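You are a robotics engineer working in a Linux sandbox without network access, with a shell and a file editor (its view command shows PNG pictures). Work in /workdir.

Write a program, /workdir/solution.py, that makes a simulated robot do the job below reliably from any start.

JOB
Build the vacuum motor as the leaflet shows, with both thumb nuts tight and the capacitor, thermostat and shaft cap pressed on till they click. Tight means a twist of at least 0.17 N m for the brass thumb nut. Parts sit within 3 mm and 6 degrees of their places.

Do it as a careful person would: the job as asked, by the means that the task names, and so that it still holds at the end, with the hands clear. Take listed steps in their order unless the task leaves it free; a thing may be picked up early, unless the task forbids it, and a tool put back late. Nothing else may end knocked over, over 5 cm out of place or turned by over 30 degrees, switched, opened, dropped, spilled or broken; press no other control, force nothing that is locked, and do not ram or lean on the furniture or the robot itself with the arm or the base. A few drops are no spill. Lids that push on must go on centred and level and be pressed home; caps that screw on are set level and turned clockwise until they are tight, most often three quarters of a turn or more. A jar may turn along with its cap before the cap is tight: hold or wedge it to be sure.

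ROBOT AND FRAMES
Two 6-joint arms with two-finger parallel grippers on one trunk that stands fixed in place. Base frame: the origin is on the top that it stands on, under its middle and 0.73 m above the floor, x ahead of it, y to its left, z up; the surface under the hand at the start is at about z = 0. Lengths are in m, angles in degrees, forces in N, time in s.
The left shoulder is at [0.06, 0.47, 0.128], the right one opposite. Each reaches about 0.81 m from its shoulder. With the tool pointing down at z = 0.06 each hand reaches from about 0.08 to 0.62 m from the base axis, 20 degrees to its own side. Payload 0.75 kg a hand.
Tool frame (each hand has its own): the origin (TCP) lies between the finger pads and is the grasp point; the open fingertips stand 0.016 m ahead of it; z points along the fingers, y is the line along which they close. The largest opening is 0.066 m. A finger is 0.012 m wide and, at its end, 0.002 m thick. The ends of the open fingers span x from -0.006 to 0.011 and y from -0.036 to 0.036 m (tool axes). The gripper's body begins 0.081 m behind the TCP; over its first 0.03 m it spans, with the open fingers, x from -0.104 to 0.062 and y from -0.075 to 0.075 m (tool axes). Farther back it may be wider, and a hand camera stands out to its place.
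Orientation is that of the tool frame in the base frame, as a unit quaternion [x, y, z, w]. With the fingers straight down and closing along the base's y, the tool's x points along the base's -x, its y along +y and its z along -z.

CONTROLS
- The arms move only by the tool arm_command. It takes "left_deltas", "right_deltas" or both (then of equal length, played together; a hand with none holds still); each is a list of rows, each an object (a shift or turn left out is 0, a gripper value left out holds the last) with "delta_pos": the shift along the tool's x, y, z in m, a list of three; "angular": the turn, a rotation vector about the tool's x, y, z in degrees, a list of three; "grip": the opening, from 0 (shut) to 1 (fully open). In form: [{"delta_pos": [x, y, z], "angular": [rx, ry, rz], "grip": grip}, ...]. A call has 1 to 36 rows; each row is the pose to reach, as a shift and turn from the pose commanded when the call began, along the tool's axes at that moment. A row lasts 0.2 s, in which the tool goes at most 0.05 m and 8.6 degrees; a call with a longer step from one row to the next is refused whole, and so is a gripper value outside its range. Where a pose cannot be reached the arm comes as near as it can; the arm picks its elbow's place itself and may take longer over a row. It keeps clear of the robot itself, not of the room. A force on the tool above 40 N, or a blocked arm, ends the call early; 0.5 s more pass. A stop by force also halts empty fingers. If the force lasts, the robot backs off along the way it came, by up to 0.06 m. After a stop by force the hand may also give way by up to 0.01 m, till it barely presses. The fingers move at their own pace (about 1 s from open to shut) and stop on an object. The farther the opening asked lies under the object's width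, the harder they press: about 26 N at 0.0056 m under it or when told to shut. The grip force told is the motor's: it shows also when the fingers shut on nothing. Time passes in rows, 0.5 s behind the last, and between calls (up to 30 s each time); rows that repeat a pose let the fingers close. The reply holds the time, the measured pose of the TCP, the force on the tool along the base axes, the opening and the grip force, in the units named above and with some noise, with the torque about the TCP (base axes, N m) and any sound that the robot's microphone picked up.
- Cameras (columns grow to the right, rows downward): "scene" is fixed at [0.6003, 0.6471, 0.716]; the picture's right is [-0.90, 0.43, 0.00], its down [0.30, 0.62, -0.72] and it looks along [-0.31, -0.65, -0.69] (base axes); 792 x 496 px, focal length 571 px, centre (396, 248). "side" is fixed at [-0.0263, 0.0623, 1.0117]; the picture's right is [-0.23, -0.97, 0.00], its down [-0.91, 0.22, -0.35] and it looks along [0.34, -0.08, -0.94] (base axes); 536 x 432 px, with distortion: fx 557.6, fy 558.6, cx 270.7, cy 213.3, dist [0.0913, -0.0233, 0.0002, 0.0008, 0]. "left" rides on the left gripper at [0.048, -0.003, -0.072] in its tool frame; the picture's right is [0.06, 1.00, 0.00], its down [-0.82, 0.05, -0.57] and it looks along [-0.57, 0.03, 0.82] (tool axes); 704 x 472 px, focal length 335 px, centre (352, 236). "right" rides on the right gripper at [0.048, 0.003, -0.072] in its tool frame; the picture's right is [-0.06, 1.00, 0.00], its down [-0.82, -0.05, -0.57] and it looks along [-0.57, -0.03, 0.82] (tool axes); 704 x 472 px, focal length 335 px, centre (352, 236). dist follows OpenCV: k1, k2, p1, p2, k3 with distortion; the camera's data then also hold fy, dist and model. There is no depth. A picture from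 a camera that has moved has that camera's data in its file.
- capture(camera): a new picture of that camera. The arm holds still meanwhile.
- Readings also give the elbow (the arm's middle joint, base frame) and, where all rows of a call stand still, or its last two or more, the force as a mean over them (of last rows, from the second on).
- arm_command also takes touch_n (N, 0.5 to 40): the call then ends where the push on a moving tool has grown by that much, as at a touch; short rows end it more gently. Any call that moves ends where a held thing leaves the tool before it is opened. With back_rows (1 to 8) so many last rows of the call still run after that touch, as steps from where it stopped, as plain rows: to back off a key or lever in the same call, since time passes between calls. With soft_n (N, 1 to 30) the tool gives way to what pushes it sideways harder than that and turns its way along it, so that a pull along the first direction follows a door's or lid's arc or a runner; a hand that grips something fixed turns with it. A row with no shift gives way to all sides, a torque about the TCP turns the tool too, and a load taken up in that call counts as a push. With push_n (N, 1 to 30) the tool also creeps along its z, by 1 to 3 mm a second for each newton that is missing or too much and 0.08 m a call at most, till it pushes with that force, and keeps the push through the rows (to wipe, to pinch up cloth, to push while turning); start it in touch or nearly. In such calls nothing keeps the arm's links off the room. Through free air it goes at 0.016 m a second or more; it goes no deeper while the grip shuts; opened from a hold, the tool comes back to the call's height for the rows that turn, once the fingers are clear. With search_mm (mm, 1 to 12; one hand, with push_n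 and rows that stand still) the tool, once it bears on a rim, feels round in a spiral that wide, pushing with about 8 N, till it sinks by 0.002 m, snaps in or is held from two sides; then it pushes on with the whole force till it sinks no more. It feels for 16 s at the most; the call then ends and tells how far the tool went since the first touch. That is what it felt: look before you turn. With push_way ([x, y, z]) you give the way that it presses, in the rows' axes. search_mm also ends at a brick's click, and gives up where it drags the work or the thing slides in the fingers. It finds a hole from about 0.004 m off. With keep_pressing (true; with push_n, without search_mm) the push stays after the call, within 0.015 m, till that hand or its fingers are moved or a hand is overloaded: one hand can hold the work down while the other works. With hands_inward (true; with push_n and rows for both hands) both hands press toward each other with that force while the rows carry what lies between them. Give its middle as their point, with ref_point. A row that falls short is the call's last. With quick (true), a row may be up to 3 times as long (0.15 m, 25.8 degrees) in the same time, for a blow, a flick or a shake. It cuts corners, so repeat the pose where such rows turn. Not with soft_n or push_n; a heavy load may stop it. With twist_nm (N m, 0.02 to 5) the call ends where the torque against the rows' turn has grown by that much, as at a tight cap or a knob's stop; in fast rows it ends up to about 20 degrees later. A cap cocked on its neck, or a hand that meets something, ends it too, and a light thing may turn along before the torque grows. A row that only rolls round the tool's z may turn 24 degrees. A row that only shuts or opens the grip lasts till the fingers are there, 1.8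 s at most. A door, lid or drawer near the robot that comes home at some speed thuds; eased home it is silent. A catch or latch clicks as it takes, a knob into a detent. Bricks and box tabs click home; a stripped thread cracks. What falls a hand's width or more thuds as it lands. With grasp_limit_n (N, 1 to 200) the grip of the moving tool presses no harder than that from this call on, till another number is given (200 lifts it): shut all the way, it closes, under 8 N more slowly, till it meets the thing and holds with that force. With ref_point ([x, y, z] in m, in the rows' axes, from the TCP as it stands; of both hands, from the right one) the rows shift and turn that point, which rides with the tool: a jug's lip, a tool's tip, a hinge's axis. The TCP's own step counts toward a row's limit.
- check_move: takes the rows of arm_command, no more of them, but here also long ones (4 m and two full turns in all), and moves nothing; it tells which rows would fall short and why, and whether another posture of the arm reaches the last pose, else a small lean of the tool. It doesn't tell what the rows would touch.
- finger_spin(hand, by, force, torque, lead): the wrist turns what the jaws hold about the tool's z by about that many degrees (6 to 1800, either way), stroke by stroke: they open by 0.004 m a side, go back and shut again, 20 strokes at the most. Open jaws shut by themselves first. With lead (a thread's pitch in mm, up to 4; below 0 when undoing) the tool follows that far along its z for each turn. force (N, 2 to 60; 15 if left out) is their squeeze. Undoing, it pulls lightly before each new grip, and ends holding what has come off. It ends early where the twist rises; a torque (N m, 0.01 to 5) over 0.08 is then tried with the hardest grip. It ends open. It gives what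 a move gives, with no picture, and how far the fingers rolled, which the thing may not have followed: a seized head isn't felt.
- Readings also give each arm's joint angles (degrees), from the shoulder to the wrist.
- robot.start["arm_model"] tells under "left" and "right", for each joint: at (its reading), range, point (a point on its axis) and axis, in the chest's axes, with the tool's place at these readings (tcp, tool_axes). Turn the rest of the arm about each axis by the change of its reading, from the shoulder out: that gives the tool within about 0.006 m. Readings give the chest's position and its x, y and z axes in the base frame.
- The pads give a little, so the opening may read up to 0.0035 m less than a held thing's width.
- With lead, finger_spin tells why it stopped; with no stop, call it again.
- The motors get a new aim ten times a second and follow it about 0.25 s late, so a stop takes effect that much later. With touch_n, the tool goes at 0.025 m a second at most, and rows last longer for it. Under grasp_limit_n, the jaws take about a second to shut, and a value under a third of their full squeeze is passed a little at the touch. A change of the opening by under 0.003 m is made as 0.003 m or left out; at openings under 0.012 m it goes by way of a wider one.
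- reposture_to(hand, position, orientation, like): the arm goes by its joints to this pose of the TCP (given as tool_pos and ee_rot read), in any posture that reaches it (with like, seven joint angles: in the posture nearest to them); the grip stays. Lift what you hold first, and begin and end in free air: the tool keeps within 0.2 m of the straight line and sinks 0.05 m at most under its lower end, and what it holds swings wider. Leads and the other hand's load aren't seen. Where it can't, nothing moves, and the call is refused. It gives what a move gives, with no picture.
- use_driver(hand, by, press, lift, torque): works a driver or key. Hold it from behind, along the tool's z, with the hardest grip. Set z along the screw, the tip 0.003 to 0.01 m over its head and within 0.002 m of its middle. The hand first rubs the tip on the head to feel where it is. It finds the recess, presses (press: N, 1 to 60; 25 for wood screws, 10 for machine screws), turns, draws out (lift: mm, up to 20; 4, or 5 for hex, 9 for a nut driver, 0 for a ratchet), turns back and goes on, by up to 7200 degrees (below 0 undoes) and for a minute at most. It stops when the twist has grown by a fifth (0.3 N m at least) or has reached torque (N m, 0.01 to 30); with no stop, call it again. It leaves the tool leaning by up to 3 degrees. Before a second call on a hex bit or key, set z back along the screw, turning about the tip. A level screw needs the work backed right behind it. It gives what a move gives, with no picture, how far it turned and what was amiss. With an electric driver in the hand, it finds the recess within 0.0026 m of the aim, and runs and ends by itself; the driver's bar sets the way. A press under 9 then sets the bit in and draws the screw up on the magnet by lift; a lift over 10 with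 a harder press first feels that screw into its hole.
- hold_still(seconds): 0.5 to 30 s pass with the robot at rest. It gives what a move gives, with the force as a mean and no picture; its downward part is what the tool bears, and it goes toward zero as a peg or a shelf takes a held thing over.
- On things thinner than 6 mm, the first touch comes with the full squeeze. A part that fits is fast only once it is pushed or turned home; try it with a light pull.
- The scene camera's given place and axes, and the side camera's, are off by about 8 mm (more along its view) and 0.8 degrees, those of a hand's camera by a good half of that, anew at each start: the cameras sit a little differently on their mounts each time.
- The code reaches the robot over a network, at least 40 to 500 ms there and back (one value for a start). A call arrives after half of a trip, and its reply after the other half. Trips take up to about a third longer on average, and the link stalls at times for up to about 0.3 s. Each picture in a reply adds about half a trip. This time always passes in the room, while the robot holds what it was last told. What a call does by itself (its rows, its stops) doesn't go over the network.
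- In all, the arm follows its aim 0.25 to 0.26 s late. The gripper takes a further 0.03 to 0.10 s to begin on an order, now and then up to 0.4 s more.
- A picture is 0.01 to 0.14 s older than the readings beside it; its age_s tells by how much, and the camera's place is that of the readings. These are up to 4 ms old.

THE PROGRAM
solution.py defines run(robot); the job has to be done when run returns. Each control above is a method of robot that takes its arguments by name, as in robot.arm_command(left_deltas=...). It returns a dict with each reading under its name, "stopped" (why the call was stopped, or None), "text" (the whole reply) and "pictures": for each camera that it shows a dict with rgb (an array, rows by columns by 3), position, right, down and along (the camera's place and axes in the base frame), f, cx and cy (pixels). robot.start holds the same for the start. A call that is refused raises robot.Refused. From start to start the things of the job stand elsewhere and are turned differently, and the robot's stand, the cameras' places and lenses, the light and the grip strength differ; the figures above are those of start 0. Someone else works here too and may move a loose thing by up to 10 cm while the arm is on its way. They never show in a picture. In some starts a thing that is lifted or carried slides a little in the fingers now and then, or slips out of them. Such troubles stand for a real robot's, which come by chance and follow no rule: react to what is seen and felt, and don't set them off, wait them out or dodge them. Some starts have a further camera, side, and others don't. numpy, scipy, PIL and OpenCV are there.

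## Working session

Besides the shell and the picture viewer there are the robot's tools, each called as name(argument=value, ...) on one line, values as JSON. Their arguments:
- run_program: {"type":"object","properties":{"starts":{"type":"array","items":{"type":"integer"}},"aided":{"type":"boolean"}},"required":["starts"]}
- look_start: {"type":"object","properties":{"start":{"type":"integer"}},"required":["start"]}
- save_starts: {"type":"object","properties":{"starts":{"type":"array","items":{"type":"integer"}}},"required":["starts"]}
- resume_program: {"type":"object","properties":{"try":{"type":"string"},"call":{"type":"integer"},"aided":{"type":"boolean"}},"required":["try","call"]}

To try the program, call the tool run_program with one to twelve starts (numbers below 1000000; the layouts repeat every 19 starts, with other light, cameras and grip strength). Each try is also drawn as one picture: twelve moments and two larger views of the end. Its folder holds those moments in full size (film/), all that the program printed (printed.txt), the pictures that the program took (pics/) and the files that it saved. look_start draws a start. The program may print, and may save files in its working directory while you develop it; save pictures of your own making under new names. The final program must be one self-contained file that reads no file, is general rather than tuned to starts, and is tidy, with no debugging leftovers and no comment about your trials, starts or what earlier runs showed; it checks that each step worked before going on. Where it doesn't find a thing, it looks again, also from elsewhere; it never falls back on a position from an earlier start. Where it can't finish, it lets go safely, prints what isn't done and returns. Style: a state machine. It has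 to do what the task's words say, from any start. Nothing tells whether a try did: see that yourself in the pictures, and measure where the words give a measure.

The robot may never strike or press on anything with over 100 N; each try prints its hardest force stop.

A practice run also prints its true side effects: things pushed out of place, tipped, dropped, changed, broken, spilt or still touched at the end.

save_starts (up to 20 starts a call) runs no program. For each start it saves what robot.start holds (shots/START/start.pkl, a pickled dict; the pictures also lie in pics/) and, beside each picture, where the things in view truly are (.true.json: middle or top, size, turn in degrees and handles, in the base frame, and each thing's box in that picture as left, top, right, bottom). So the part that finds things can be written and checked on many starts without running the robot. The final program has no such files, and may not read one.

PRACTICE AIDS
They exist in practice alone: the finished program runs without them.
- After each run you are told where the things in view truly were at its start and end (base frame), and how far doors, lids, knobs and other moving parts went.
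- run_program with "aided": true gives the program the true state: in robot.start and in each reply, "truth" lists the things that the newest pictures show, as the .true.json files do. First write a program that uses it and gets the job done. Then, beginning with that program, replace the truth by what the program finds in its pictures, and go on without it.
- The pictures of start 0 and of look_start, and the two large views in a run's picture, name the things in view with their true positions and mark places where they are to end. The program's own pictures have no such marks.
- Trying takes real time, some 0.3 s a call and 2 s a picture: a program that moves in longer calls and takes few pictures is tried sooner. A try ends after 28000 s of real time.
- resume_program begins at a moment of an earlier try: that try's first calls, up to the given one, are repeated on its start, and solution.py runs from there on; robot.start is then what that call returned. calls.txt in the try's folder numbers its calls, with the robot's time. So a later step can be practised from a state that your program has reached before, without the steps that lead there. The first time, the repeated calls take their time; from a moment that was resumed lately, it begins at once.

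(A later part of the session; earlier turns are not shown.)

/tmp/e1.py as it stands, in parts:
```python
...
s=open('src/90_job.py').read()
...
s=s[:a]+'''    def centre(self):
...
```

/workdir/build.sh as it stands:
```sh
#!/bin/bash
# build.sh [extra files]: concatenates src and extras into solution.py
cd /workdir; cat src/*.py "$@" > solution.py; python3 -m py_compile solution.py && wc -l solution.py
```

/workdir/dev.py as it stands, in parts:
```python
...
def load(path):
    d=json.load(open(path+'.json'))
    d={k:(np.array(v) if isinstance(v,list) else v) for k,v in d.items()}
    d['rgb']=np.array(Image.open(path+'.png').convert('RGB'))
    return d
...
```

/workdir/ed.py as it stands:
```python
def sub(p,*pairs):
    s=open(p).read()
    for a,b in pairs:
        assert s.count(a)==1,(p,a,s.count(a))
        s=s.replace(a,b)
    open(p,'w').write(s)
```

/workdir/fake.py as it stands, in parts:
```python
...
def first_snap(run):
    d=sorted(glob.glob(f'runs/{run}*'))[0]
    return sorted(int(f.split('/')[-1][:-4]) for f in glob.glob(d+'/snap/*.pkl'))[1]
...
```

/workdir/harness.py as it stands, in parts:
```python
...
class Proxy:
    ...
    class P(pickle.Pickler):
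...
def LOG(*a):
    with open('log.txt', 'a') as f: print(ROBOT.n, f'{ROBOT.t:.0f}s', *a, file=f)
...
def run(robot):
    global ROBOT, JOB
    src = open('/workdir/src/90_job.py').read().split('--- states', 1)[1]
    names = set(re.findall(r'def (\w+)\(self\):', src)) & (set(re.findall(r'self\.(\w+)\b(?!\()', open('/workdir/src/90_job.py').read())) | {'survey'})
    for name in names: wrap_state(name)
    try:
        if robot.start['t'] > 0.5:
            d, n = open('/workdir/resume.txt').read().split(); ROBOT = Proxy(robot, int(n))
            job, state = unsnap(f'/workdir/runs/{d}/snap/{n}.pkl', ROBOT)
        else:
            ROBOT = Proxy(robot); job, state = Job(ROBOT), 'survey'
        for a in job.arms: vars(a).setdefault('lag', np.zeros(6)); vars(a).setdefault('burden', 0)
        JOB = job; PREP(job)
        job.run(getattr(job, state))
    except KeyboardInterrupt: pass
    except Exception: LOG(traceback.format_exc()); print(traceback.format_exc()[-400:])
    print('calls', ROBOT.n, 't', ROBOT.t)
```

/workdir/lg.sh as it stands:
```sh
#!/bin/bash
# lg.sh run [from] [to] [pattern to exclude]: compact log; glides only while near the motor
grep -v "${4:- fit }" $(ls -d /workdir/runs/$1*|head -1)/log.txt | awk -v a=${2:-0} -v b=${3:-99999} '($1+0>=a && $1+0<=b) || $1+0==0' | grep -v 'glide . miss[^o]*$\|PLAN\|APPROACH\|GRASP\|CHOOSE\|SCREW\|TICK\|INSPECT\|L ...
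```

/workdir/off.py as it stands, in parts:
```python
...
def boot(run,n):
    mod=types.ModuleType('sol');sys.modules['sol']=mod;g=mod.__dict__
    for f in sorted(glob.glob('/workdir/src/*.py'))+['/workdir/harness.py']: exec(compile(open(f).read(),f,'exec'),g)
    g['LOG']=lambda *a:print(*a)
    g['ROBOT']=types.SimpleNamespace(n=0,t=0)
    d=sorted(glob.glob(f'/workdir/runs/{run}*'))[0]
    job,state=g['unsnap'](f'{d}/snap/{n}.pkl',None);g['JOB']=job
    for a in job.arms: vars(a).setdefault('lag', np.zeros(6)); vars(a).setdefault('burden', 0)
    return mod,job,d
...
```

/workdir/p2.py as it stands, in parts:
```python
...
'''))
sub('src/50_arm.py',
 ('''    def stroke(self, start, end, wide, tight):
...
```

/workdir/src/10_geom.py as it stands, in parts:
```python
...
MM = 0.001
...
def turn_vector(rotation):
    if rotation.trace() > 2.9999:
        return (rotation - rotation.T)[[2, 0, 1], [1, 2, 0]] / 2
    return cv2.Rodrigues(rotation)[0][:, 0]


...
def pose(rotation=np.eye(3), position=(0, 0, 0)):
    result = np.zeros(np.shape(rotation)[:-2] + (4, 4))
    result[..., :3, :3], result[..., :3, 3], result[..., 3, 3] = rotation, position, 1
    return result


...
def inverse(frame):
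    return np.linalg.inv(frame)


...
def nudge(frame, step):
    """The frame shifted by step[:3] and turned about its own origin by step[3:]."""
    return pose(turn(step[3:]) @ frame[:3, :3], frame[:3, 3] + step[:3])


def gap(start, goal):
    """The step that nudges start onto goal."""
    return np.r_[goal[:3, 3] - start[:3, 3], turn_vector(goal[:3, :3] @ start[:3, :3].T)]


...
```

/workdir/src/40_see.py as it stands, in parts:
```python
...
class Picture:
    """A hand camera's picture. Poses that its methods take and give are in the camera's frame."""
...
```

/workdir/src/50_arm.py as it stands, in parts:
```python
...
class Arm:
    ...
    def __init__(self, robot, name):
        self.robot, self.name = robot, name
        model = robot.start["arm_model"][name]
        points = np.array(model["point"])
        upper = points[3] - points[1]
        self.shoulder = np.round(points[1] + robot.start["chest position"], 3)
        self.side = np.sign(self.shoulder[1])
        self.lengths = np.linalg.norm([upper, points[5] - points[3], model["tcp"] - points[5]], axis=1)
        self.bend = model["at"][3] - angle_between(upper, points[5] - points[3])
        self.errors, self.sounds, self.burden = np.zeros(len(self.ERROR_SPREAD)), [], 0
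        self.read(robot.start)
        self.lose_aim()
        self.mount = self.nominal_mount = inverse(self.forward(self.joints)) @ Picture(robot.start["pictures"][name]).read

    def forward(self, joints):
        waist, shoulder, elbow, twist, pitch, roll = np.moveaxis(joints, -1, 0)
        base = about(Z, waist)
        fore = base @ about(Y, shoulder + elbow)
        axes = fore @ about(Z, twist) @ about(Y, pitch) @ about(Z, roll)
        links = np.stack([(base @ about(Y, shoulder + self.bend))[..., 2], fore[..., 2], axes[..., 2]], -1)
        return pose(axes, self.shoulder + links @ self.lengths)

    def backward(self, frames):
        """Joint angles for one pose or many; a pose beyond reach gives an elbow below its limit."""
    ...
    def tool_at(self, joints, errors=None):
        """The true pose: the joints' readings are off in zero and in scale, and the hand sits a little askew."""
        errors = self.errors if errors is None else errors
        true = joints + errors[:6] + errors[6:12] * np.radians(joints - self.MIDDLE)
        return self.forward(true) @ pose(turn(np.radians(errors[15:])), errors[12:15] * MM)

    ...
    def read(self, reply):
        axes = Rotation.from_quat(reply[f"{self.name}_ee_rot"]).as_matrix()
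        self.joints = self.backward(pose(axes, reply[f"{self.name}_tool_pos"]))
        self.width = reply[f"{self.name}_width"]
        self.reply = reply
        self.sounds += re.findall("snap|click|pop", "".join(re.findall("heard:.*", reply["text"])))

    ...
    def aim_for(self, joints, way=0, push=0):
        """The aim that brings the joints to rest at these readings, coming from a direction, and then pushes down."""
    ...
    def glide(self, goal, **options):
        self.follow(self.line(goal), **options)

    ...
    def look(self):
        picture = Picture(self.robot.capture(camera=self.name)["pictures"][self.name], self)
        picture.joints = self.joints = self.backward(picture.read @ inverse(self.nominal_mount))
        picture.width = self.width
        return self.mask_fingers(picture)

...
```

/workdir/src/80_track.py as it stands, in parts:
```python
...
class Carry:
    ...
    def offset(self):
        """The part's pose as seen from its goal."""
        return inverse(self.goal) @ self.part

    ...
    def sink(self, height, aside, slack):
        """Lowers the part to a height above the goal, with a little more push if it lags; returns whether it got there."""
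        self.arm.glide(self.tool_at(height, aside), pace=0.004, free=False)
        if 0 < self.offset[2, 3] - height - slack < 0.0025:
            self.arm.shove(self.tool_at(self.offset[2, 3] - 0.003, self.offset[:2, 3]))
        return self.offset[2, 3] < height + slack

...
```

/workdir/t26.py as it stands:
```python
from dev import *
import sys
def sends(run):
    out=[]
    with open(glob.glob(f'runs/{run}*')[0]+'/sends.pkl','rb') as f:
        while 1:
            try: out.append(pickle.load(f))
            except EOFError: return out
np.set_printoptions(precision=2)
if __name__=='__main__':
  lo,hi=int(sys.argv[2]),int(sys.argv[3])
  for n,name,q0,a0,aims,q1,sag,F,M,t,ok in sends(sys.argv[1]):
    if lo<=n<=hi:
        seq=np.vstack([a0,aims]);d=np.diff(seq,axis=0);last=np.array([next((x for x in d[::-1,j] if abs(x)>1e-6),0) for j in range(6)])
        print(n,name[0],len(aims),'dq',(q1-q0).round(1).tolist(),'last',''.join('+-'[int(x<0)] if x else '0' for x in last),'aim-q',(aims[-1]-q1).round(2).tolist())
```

```bash
cd /workdir && cat > t53.py <<'EOF'
from fake import *
from t26 import sends
import pickle,json
for run in ('032_start0','032_start6','029_start2'):
  m,job,d=boot(run,first_snap(run) if run[:3]!='029' else 630)
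  np.set_printoptions(precision=2,suppress=True,linewidth=220)
  caps=[int(l.split()[0]) for l in open(d+'/calls.txt') if 'capture' in l]
  fs=[f for f in sorted(glob.glob(d+'/pics/*.json'),key=lambda f:int(f.split('/')[-1].split('_')[0])) if not f.split('/')[-1].startswith('000_') and 'true' not in f]
  S=sends(run)
  for ai,a in enumerate(job.arms):
    Ts,Ps,Q=[],[],[]
    for n,f in zip(caps[::-1],fs[::-1]):
        if a.name not in f.split('/')[-1]: continue
        last=[s for s in S if s[0]<n and s[1]==a.name]
        if not last or n-last[-1][0]>1: continue
        j=json.load(open(f));Ps.append(m.pose(m.Rotation.from_matrix(np.c_[j['right'],j['down'],j['along']]).as_matrix(),j['position']));Ts.append(a.forward(last[-1][5]));Q.append(last[-1][5])
    if len(Ts)<10: continue
    Ts,Ps=np.array(Ts),np.array(Ps);y=((Ps-Ts)[:,:3,3]*1e3).ravel()
    ry=np.array([np.degrees(m.turn_vector(P[:3,:3]@(T@a.nominal_mount)[:3,:3].T)) for T,P in zip(Ts,Ps)]).ravel()
    for name,X in (('tool',Ts[:,:3,:3].reshape(-1,3)),('tool+world',np.concatenate([Ts[:,:3,:3],np.tile(np.eye(3),(len(Ts),1,1))],2).reshape(-1,6))):
        c=np.linalg.lstsq(X,y,rcond=None)[0];rc=np.linalg.lstsq(X,ry,rcond=None)[0]
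        print(run,a.name,len(Ts),name,c,'res',(y-X@c).reshape(-1,3).std(0),'| rot',rc,(ry-X@rc).reshape(-1,3).std(0))
EOF
python3 t53.py
```

```text
032_start0 left 126 tool [ 47.14  -2.61 -71.32] res [0.25 0.37 0.26] | rot [-0.08  0.02  0.01] [0.06 0.06 0.06]
032_start0 left 126 tool+world [ 47.46  -2.83 -71.54   0.77   0.03  -0.25] res [0.18 0.22 0.22] | rot [-0.12  0.06 -0.02 -0.09 -0.03 -0.03] [0.05 0.05 0.05]
032_start0 right 83 tool [ 47.6    2.79 -71.21] res [0.25 0.18 0.19] | rot [-0.04  0.01 -0.05] [0.06 0.06 0.05]
032_start0 right 83 tool+world [ 47.5    2.8  -71.48  -0.07  -0.1   -0.3 ] res [0.24 0.18 0.19] | rot [-0.1  -0.01 -0.07 -0.1  -0.03 -0.02] [0.04 0.06 0.05]
032_start6 left 176 tool [ 47.9   -3.21 -71.25] res [0.29 0.39 0.26] | rot [ 0.07 -0.01 -0.05] [0.06 0.07 0.05]
032_start6 left 176 tool+world [ 47.51  -2.85 -71.57  -0.81  -0.17  -0.34] res [0.19 0.19 0.26] | rot [ 0.07 -0.08 -0.04  0.06  0.09  0.  ] [0.05 0.05 0.05]
032_start6 right 84 tool [ 47.48   2.95 -71.13] res [0.22 0.18 0.21] | rot [ 0.05 -0.08  0.07] [0.06 0.05 0.06]
032_start6 right 84 tool+world [ 47.47   2.84 -71.55   0.     0.16  -0.44] res [0.19 0.17 0.2 ] | rot [ 0.09 -0.12  0.03  0.05  0.09 -0.03] [0.05 0.05 0.06]
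029_start2 left 82 tool [ 47.97  -3.63 -71.27] res [0.33 0.38 0.27] | rot [0.03 0.03 0.02] [0.07 0.07 0.07]
029_start2 left 82 tool+world [ 47.43  -2.74 -72.03  -0.63  -0.91  -0.8 ] res [0.21 0.22 0.26] | rot [-0.07  0.05 -0.05 -0.11 -0.01 -0.07] [0.06 0.06 0.07]
029_start2 right 82 tool [ 47.56   3.   -71.05] res [0.23 0.21 0.18] | rot [ 0.03 -0.08  0.02] [0.05 0.06 0.05]
029_start2 right 82 tool+world [ 47.44   2.8  -71.68  -0.14   0.19  -0.63] res [0.22 0.2  0.18] | rot [-0.02 -0.07 -0.06 -0.05 -0.02 -0.08] [0.05 0.06 0.05]
```

```bash
cd /workdir && python3 - <<'EOF'
from ed import sub
sub('src/50_arm.py',('''        self.joints = self.backward(pose(axes, reply[f"{self.name}_tool_pos"]))
''','''        self.told = pose(axes, reply[f"{self.name}_tool_pos"])
        self.joints = self.backward(nudge(self.told, self.skew))
'''),('''        self.errors, self.sounds, self.burden = np.zeros(len(self.ERROR_SPREAD)), [], 0
''','''        self.errors, self.skew, self.sounds, self.burden = np.zeros(len(self.ERROR_SPREAD)), np.zeros(6), [], 0
'''),('''        picture = Picture(self.robot.capture(camera=self.name)["pictures"][self.name], self)
        picture.joints = self.joints = self.backward(picture.read @ inverse(self.nominal_mount))
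''','''        """Takes a picture. The camera's place and the tool's readings disagree a little, which later readings are rid of."""
        picture = Picture(self.robot.capture(camera=self.name)["pictures"][self.name], self)
        frame = picture.read @ inverse(self.nominal_mount)
        self.skew = self.skew + 0.8 * (gap(self.told, frame) - self.skew)
        picture.joints = self.joints = self.backward(frame)
'''))
for f in('harness.py','off.py'): sub(f,("vars(a).setdefault('burden', 0)","vars(a).setdefault('burden', 0); vars(a).setdefault('skew', np.zeros(6)); vars(a).setdefault('told', a.forward(a.joints))"))
EOF
cat > exp.py <<'EOF'
def PREP(job):
    for k,v in dict(pictures=[],twist=0,turned=0).items(): vars(job).setdefault(k,v)
    c=job.carry;a=c.arm
    def watch():
        job.watch();T=ROBOT.last['truth'];T=T if isinstance(T,list) else list(T.values())
        LOG('TRUTH',[ (t.get('name'),t.get('middle')) for t in T if 'bearing' in str(t) or 'housing' in str(t)])
    watch();a.glide(c.tool_at(.010),pace=.008);watch()
    for aside in np.array([(0,0),(3,3)])*MM:
        a.glide(c.tool_at(.004,aside),pace=.004);watch();c.sink(-.004,aside,.0018);watch()
        a.glide(c.tool_at(.010,c.offset[:2,3]),pace=.008,free=False);watch()
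    raise KeyboardInterrupt
EOF
./build.sh harness.py exp.py; grep -A9 "GRASP.*\(nut\|bearing\|brush \)" runs/032_start[06]/log.txt | grep "GRASP\|glide\|CHECK" | cut -d' ' -f3- | sed 's/ F\[.*//;s/  */ /g;s/glide . miss//;s/\] \[.*\]/]/;s/cpu.*//' | tr '\n' ' ' | sed 's/GRASP/\n/g'
```

```text
2448 solution.py

 bearing    [ 1.1 1.3 -2.1]   [ 0.5 -2.8 3.1]   [ 0.1 0.5 -0.6]   [ 0. 0.9 -1.8]  CHECK held [ 1.6 -0.1 2.4] w24.3  
 bearing    [-0.6 -1.6 0.5]   [ 0.4 -0.7 2.3]   [ 0.2 0. -0.8]   [ 0. -0.6 -2.4]  CHECK held [-0.5 0. 1.2] w24.3  
 bearing    [ 1.2 -0.5 0.1]   [0.5 0.4 0.8]   [ 0.3 0.8 -1.2]   [ 1.1 1.9 -0.7]  CHECK held [-2.1 -0. 1.7] w24.6  
 brush plate    [0. 1. 0.1]   [ 0.1 -0.3 -0.2]   [-0.1 0. 0.8]   [-0.9 -1.1 -1.7]  CHECK held [ 0.2 -1.4 -0.2] w23.0  
 brush    [ 0.5 -0.9 0.1]   [ 0.3 1.5 -0.1]   [ 1.1 0.8 -0.8]   [ 1.5 0.9 -1.1]  CHECK held [ 0.2 -1.2 -5.1] w14.9 SLID 
 brush    [-3. 1.6 -2.4]   [2.1 0.2 0.1]   [-2.8 0.5 -4.6]   [ 0.4 -0.4 -7.5]  CHECK held [ 0. -5. 2.8] w14.9 SLID 
 brush    [ 0.7 -1.4 -1. ]   [ 0.9 0.1 -0.2]   [-0.1 -0.5 2.2]   [ 1.3 0.6 -2.2]  CHECK held [-0.1 -2.3 -3.1] w14.7  
 thumb nut    [-2.2 -2.1 -0.6]   [-0.1 -1.5 -0.1]   [-0.7 1.3 -0.7]   [ 0.2 0.2 -1.2]  CHECK held [ 0.2 -0.1 1.1] w20.6  
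 thumb nut    [-0.7 0.8 0.4]   [-0.3 0.7 -1.4]   [1.5 1.1 0.5]   [ 0.4 0.6 -1.7]  CHECK held [-0.9 0.1 1.2] w21.0  
 bearing    [ 1.2 -1.8 -0.1]   [ 0.5 -1.2 -0.9]   [-0.4 0.4 -2. ]   [-0.6 1.6 -5.3]  CHECK held [-0.3 0.2 2.1] w24.7  
 brush plate    [-1.2 -1.2 -1.2]   [-0.6 0.9 0.3]   [0.6 0.5 1. ]   [0.2 0.4 1.5]  CHECK held [-0.3 -1.2 -1.8] w22.9  
 brush    [-0.7 0.7 -7.2]   [ 0. -1.6 1.3]   [-0.6 0.5 -2.9]   [-0.8 0.9 -6.3]  CHECK held [0.1 0.1 2.6] w14.8  
 brush    [5.3 1.9 0.6]   [-3.9 -1.8 -6.2]   [ 1.8 -0.1 2.4]   [-0.2 0.2 -3.4]  CHECK held [-0.1 -0.4 -4.9] w15.1 SLID 
 thumb nut    [-0.3 0.3 -0.8]   [-0.1 -1.3 0.3]   [-0.7 -0.3 -0.3]   [ 0.5 -1. 0.4]  CHECK held [-1.6 0.1 1.6] w20.5  
 thumb nut    [-0.7 -2.6 3.4]   [-0.4 1.8 -2.4]   [-0.7 1. -2.1]   [-0. 1. -4.6]  CHECK held [0.8 0. 4.1] w20.8  
 thumb nut    [-0.1 0.9 0.7]   [ 1.7 -0.6 0.8]   [-0.3 -0.2 -1.1]   [-1.6 -0.3 -0.8]  CHECK held [-0.9 -0. 1.8] w20.8  
 thumb nut    [ 2.9 1.5 -1. ]   [-0.6 -1.5 0.6]   [ 0.2 -0.1 -0.6]   [-0.5 0.1 -4.6]  CHECK held [0.4 0.1 2.4] w20.5  
 bearing    [-0.5 -2.4 -0.8]   [1. 0.5 0.3]   [ 0.6 -0.1 0.4]   [1.3 0. 2.9]  CHECK held [ 0.4 0.1 -0.4] w24.4  
```

resume_program(try="032_start0", call=202, aided=true)

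```text
start 0: the program ran to its end; ended at 591 s after 24 calls; force stops 0; side effects: mo housing is still touched; mo bearing is still touched; picture: runs/041_start0/film.png
truly, at the start (base frame, m): motor housing middle [0.32, -0.01, 0.092], turned -90.0 degrees; ball bearing middle [0.201, 0.069, 0.006], turned 59.0 degrees; ball bearing middle [0.335, -0.269, 0.018], turned -4.0 degrees; long steel spacer middle [0.164, 0.183, 0.016], turned -170.0 degrees; short nylon spacer middle [0.385, -0.265, 0.022], turned 82.0 degrees; long steel spacer middle [0.225, 0.331, 0.028], turned 29.0 degrees; short nylon spacer middle [0.205, -0.022, 0.008], turned 90.0 degrees; field coil middle [0.38, 0.355, 0.03], turned -152.0 degrees; armature middle [0.347, 0.14, 0.03], turned 137.0 degrees; brush plate middle [0.46, 0.205, 0.029], turned -90.0 degrees; carbon brush middle [0.367, -0.181, 0.021], turned -65.0 degrees; carbon brush middle [0.482, 0.014, 0.021], turned 124.0 degrees; end bracket middle [0.435, -0.16, 0.019], turned -90.0 degrees; cooling fan middle [0.368, -0.362, 0.024], turned 114.0 degrees; brass thumb nut middle [0.44, -0.28, 0.023], turned -44.0 degrees; brass thumb nut middle [0.495, -0.297, 0.023], turned 94.0 degrees
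truly, at the end (base frame, m): motor housing middle [0.321, -0.01, 0.092], turned -90.0 degrees; ball bearing middle [0.318, -0.017, 0.074], turned -37.0 degrees; ball bearing middle [0.335, -0.269, 0.018], turned -4.0 degrees; long steel spacer middle [0.164, 0.183, 0.016], turned -170.0 degrees; short nylon spacer middle [0.385, -0.265, 0.022], turned 82.0 degrees; long steel spacer middle [0.225, 0.331, 0.028], turned 29.0 degrees; short nylon spacer middle [0.205, -0.022, 0.008], turned 90.0 degrees; field coil middle [0.38, 0.355, 0.03], turned -152.0 degrees; armature middle [0.347, 0.14, 0.03], turned 137.0 degrees; brush plate middle [0.46, 0.205, 0.029], turned -90.0 degrees; carbon brush middle [0.367, -0.181, 0.021], turned -65.0 degrees; carbon brush middle [0.482, 0.014, 0.021], turned 124.0 degrees; end bracket middle [0.435, -0.16, 0.019], turned -90.0 degrees; cooling fan middle [0.368, -0.362, 0.024], turned 114.0 degrees; brass thumb nut middle [0.44, -0.28, 0.023], turned -44.0 degrees; brass thumb nut middle [0.495, -0.297, 0.023], turned 94.0 degrees
calls 226 t 590.0
```

```bash
cd /workdir && W=260 ./lg.sh 041 200 880 ' fit \|CHECK' | sed 's/ w24.3//'; ls runs/041*/dbg
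```

```text
204 0s WATCH [2.1 0.4 16.7] [-0.2 -0.4 0.1] held [1.6 -0.1 2.5] [-0.7 -0.7 0.]
204 0s TRUTH [('motor housing', None), ('ball bearing', None), ('ball bearing', None)]
205 573s off [-0.5 -0.1 7.6] [-0. 0. -0.] F[0.7, -2.0, 4.1] 
207 573s WATCH [-0.6 0.1 9.2] [0.2 0. 0.] held [1.6 -0.1 2.5] [-0.7 -0.7 0.]
207 573s TRUTH [('motor housing', None), ('ball bearing', None), ('ball bearing', None)]
208 575s off [-1.2 -0.1 2.9] [0.2 0.3 0.1] F[-1.0, 0.9, 2.5] 
210 575s WATCH [-1.2 0.1 2.7] [0.2 0.2 0.1] held [1.4 -0.1 2.5] [-0.7 -0.6 0.]
210 575s TRUTH [('motor housing', None), ('ball bearing', None), ('ball bearing', None)]
211 578s off [-0. 0.2 -1.4] [0. -0.2 0.1] F[1.4, 0.3, 6.1] 
212 579s shove off [0.3 0.4 -1.4] [-0.1 -0.3 0.3] F[-4.1, 6.4, 10.4] 
214 579s WATCH [0.3 0.3 -1.] [-0.1 -0.5 0.3] held [1.3 -0.1 2.5] [-0.7 -0.6 0.]
214 579s TRUTH [('motor housing', None), ('ball bearing', None), ('ball bearing', None)]
215 582s off [0.3 0.3 9.4] [0.2 0.2 0.1] F[-0.7, -0.6, -8.1] 
217 582s WATCH [0.1 0.4 9.6] [0.3 0.2 0.2] held [1.4 -0.1 2.5] [-0.7 -0.7 0.]
217 582s TRUTH [('motor housing', None), ('ball bearing', None), ('ball bearing', None)]
218 584s off [4.7 0.6 5.1] [0.2 -0. -0.3] F[-10.0, 9.5, 1.8] 
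220 584s WATCH [4.7 0.5 4.8] [0.2 0. -0.2] held [1.5 -0.1 2.5] [-0.6 -0.6 0.1]
220 584s TRUTH [('motor housing', None), ('ball bearing', None), ('ball bearing', None)]
221 587s off [6.8 0.8 0.6] [-0. -0.5 -0.6] F[-13.4, 12.8, 7.2] 
223 587s WATCH [6.8 0.7 0.7] [0.1 -0.5 -0.5] held [1.4 -0.1 2.5] [-0.7 -0.7 0.]
223 587s TRUTH [('motor housing', None), ('ball bearing', None), ('ball bearing', None)]
224 590s off [7.4 0.6 7.7] [-0.1 -0. -0.6] F[-0.6, -0.5, -6.7] 
226 590s WATCH [7.3 0.4 7.9] [-0.1 -0.1 -0.6] held [1.4 -0.1 2.5] [-0.7 -0.7 0.1]
226 590s TRUTH [('motor housing', None), ('ball bearing', None), ('ball bearing', None)]
0204_left.jpg
0204_right.jpg
0207_left.jpg
0207_right.jpg
0210_left.jpg
0210_right.jpg
0214_left.jpg
0214_right.jpg
0217_left.jpg
0217_right.jpg
0220_left.jpg
0220_right.jpg
0223_left.jpg
0223_right.jpg
0226_left.jpg
0226_right.jpg
```

```bash
cd /workdir && cat > t54.py <<'EOF'
from off import *
from t26 import sends
import sys
run,lo,hi=sys.argv[1],*map(int,sys.argv[2:4])
m,job,d=boot('032_start0',202);a=job.carry.arm;a.lag=np.zeros(6)
np.set_printoptions(precision=2,suppress=True,linewidth=220,floatmode='fixed',sign=' ')
for n,name,q0,a0,aims,q1,lag,F,M,t,ok in sends(run):
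    if lo<=n<=hi: print(n,len(aims),'daim',(aims[-1]-a0)[:5],'dq',(q1-q0)[:5],'defl-sag',(aims[-1]-a.aim_for(q1))[:5],'lag',lag[:5])
EOF
python3 t54.py 041 200 230; python3 t54.py 039 214 252 | awk '$2<8'
```

```text
205 3 daim [-0.09  0.43  0.84  0.04 -0.79] dq [ 0.15  0.53  0.84 -0.40 -0.68] defl-sag [ 0.03  0.65  0.28  0.01 -0.16] lag [ 0.00  0.00  0.00  0.00  0.00]
208 3 daim [-0.16  0.52  0.14 -0.48 -0.29] dq [-0.03  0.46  0.41 -0.25 -0.57] defl-sag [-0.10  0.89  0.08 -0.31  0.10] lag [-0.03 -0.09 -0.06  0.08  0.03]
211 3 daim [-0.02  0.85  0.30 -0.97 -0.50] dq [ 0.02  0.59  0.11 -0.98 -0.17] defl-sag [-0.15  1.04  0.33 -0.17 -0.29] lag [-0.04 -0.04 -0.18 -0.01  0.16]
212 2 daim [-0.05  0.28  0.06  0.00 -0.23] dq [ 0.01  0.05  0.01 -0.22 -0.03] defl-sag [-0.22  1.27  0.38  0.05 -0.49] lag [-0.04 -0.04 -0.18 -0.01  0.16]
215 4 daim [-0.10 -3.31 -1.71  1.81  1.58] dq [-0.23 -1.11 -0.80  2.11  0.59] defl-sag [-0.09 -0.92 -0.54 -0.14  0.44] lag [-0.04 -0.03 -0.17 -0.01  0.15]
218 4 daim [-0.11  2.93 -0.79 -0.58 -0.52] dq [-0.34  1.05 -0.68 -0.52  0.00] defl-sag [ 0.16  1.05 -0.74 -0.20  0.04] lag [-0.04 -0.03 -0.16 -0.01  0.15]
221 4 daim [ 0.42  1.04  0.18 -0.61 -0.23] dq [ 0.02  0.83 -0.18 -1.04  0.13] defl-sag [ 0.54  1.24 -0.34  0.18 -0.40] lag [ 0.09  0.06 -0.23 -0.02  0.13]
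224 4 daim [-0.77 -2.94 -1.15  1.80  1.40] dq [-0.15 -0.48 -0.98  1.59  0.85] defl-sag [-0.02 -1.17 -0.51  0.33  0.27] lag [ 0.08  0.06 -0.22 -0.01  0.12]
214 4 daim [ 0.05 -3.17 -0.56  1.39  1.01] dq [-0.02 -0.99 -0.48  1.22  0.69] defl-sag [ 0.10 -0.78 -0.63 -0.01  0.45] lag [ 0.05  0.00 -0.05 -0.03  0.03]
217 4 daim [ 0.34  2.57 -0.08 -0.80 -0.12] dq [-0.08  0.66 -0.21 -0.43  0.13] defl-sag [ 0.40  1.05 -0.56 -0.28  0.30] lag [ 0.05  0.00 -0.05 -0.03  0.03]
218 5 daim [ 0.12  0.89  1.15 -0.81 -0.91] dq [ 0.13  0.59  0.22 -1.11 -0.05] defl-sag [ 0.39  1.35  0.36  0.02 -0.56] lag [ 0.15  0.08 -0.09 -0.06  0.05]
222 4 daim [ 0.03 -3.27 -0.40  1.33  0.79] dq [-0.02 -1.00 -0.54  1.29  0.82] defl-sag [ 0.13 -0.73 -0.50 -0.11  0.19] lag [ 0.12  0.05 -0.06 -0.05  0.03]
225 4 daim [ 0.48  2.21  1.38 -1.11 -0.49] dq [ 0.16  0.50  0.34 -0.65 -0.08] defl-sag [ 0.33  0.90  0.48 -0.47 -0.10] lag [ 0.12  0.05 -0.05 -0.04  0.03]
226 4 daim [ 0.07  0.82  0.37 -0.88 -0.51] dq [ 0.02  0.61  0.15 -1.23 -0.09] defl-sag [ 0.38  1.12  0.69 -0.12 -0.51] lag [ 0.16  0.04 -0.00 -0.14  0.04]
227 2 daim [-0.14  0.22  0.00  0.35 -0.34] dq [ 0.02  0.04  0.01 -0.15  0.00] defl-sag [ 0.22  1.30  0.68  0.39 -0.86] lag [ 0.16  0.04 -0.00 -0.14  0.04]
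231 4 daim [ 0.06 -3.16 -0.60  1.45  1.03] dq [-0.00 -0.95 -0.56  1.28  0.81] defl-sag [ 0.09 -0.85 -0.42 -0.12  0.16] lag [ 0.13  0.03 -0.00 -0.11  0.03]
234 4 daim [ 0.02  2.02  1.63 -1.12 -0.87] dq [-0.01  0.12  0.90 -0.93 -0.53] defl-sag [ 0.02  1.04  0.26 -0.30 -0.09] lag [ 0.13  0.03 -0.00 -0.10  0.03]
235 4 daim [ 0.02  0.85  0.33 -0.84 -0.50] dq [-0.01  0.60  0.12 -0.90 -0.45] defl-sag [ 0.05  1.29  0.47 -0.24 -0.14] lag [ 0.11  0.09 -0.07 -0.10  0.07]
236 2 daim [-0.06  0.29 -0.00  0.10 -0.19] dq [ 0.04 -0.03  0.29 -0.70 -0.31] defl-sag [-0.05  1.61  0.18  0.56 -0.02] lag [ 0.11  0.09 -0.07 -0.10  0.07]
240 4 daim [ 0.05 -3.23 -0.47  1.47  0.93] dq [-0.02 -0.96 -0.48  1.46  0.60] defl-sag [ 0.02 -0.78 -0.67  0.08  0.48] lag [ 0.09  0.06 -0.05 -0.07  0.06]
243 4 daim [-0.10  2.65 -0.29 -0.91 -0.83] dq [-0.22  1.06 -0.51 -0.45 -0.16] defl-sag [ 0.02  0.73 -0.42 -0.33 -0.19] lag [ 0.09  0.06 -0.04 -0.07  0.06]
244 4 daim [ 0.29  0.76  1.15 -0.84 -0.39] dq [ 0.03  0.12  0.30 -1.04 -0.20] defl-sag [ 0.29  1.37  0.43 -0.13 -0.37] lag [ 0.11 -0.03 -0.02 -0.10  0.05]
248 4 daim [ 0.02 -3.14 -0.62  1.55  1.10] dq [-0.08 -0.99 -0.51  1.81  0.71] defl-sag [-0.06 -0.84 -0.84  0.30  0.43] lag [ 0.09 -0.02 -0.01 -0.07  0.04]
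251 4 daim [ 0.32  1.30  2.13 -1.27 -1.02] dq [-0.04 -0.15  0.47 -0.25 -0.39] defl-sag [ 0.17  0.58  0.64 -0.46 -0.01] lag [ 0.09 -0.02 -0.01 -0.07  0.04]
252 5 daim [ 0.11  1.34  0.48 -0.97 -0.44] dq [ 0.25  0.60  0.28 -1.04 -0.25] defl-sag [ 0.04  1.33  0.84 -0.38 -0.19] lag [ 0.12  0.06  0.09 -0.15  0.11]
```

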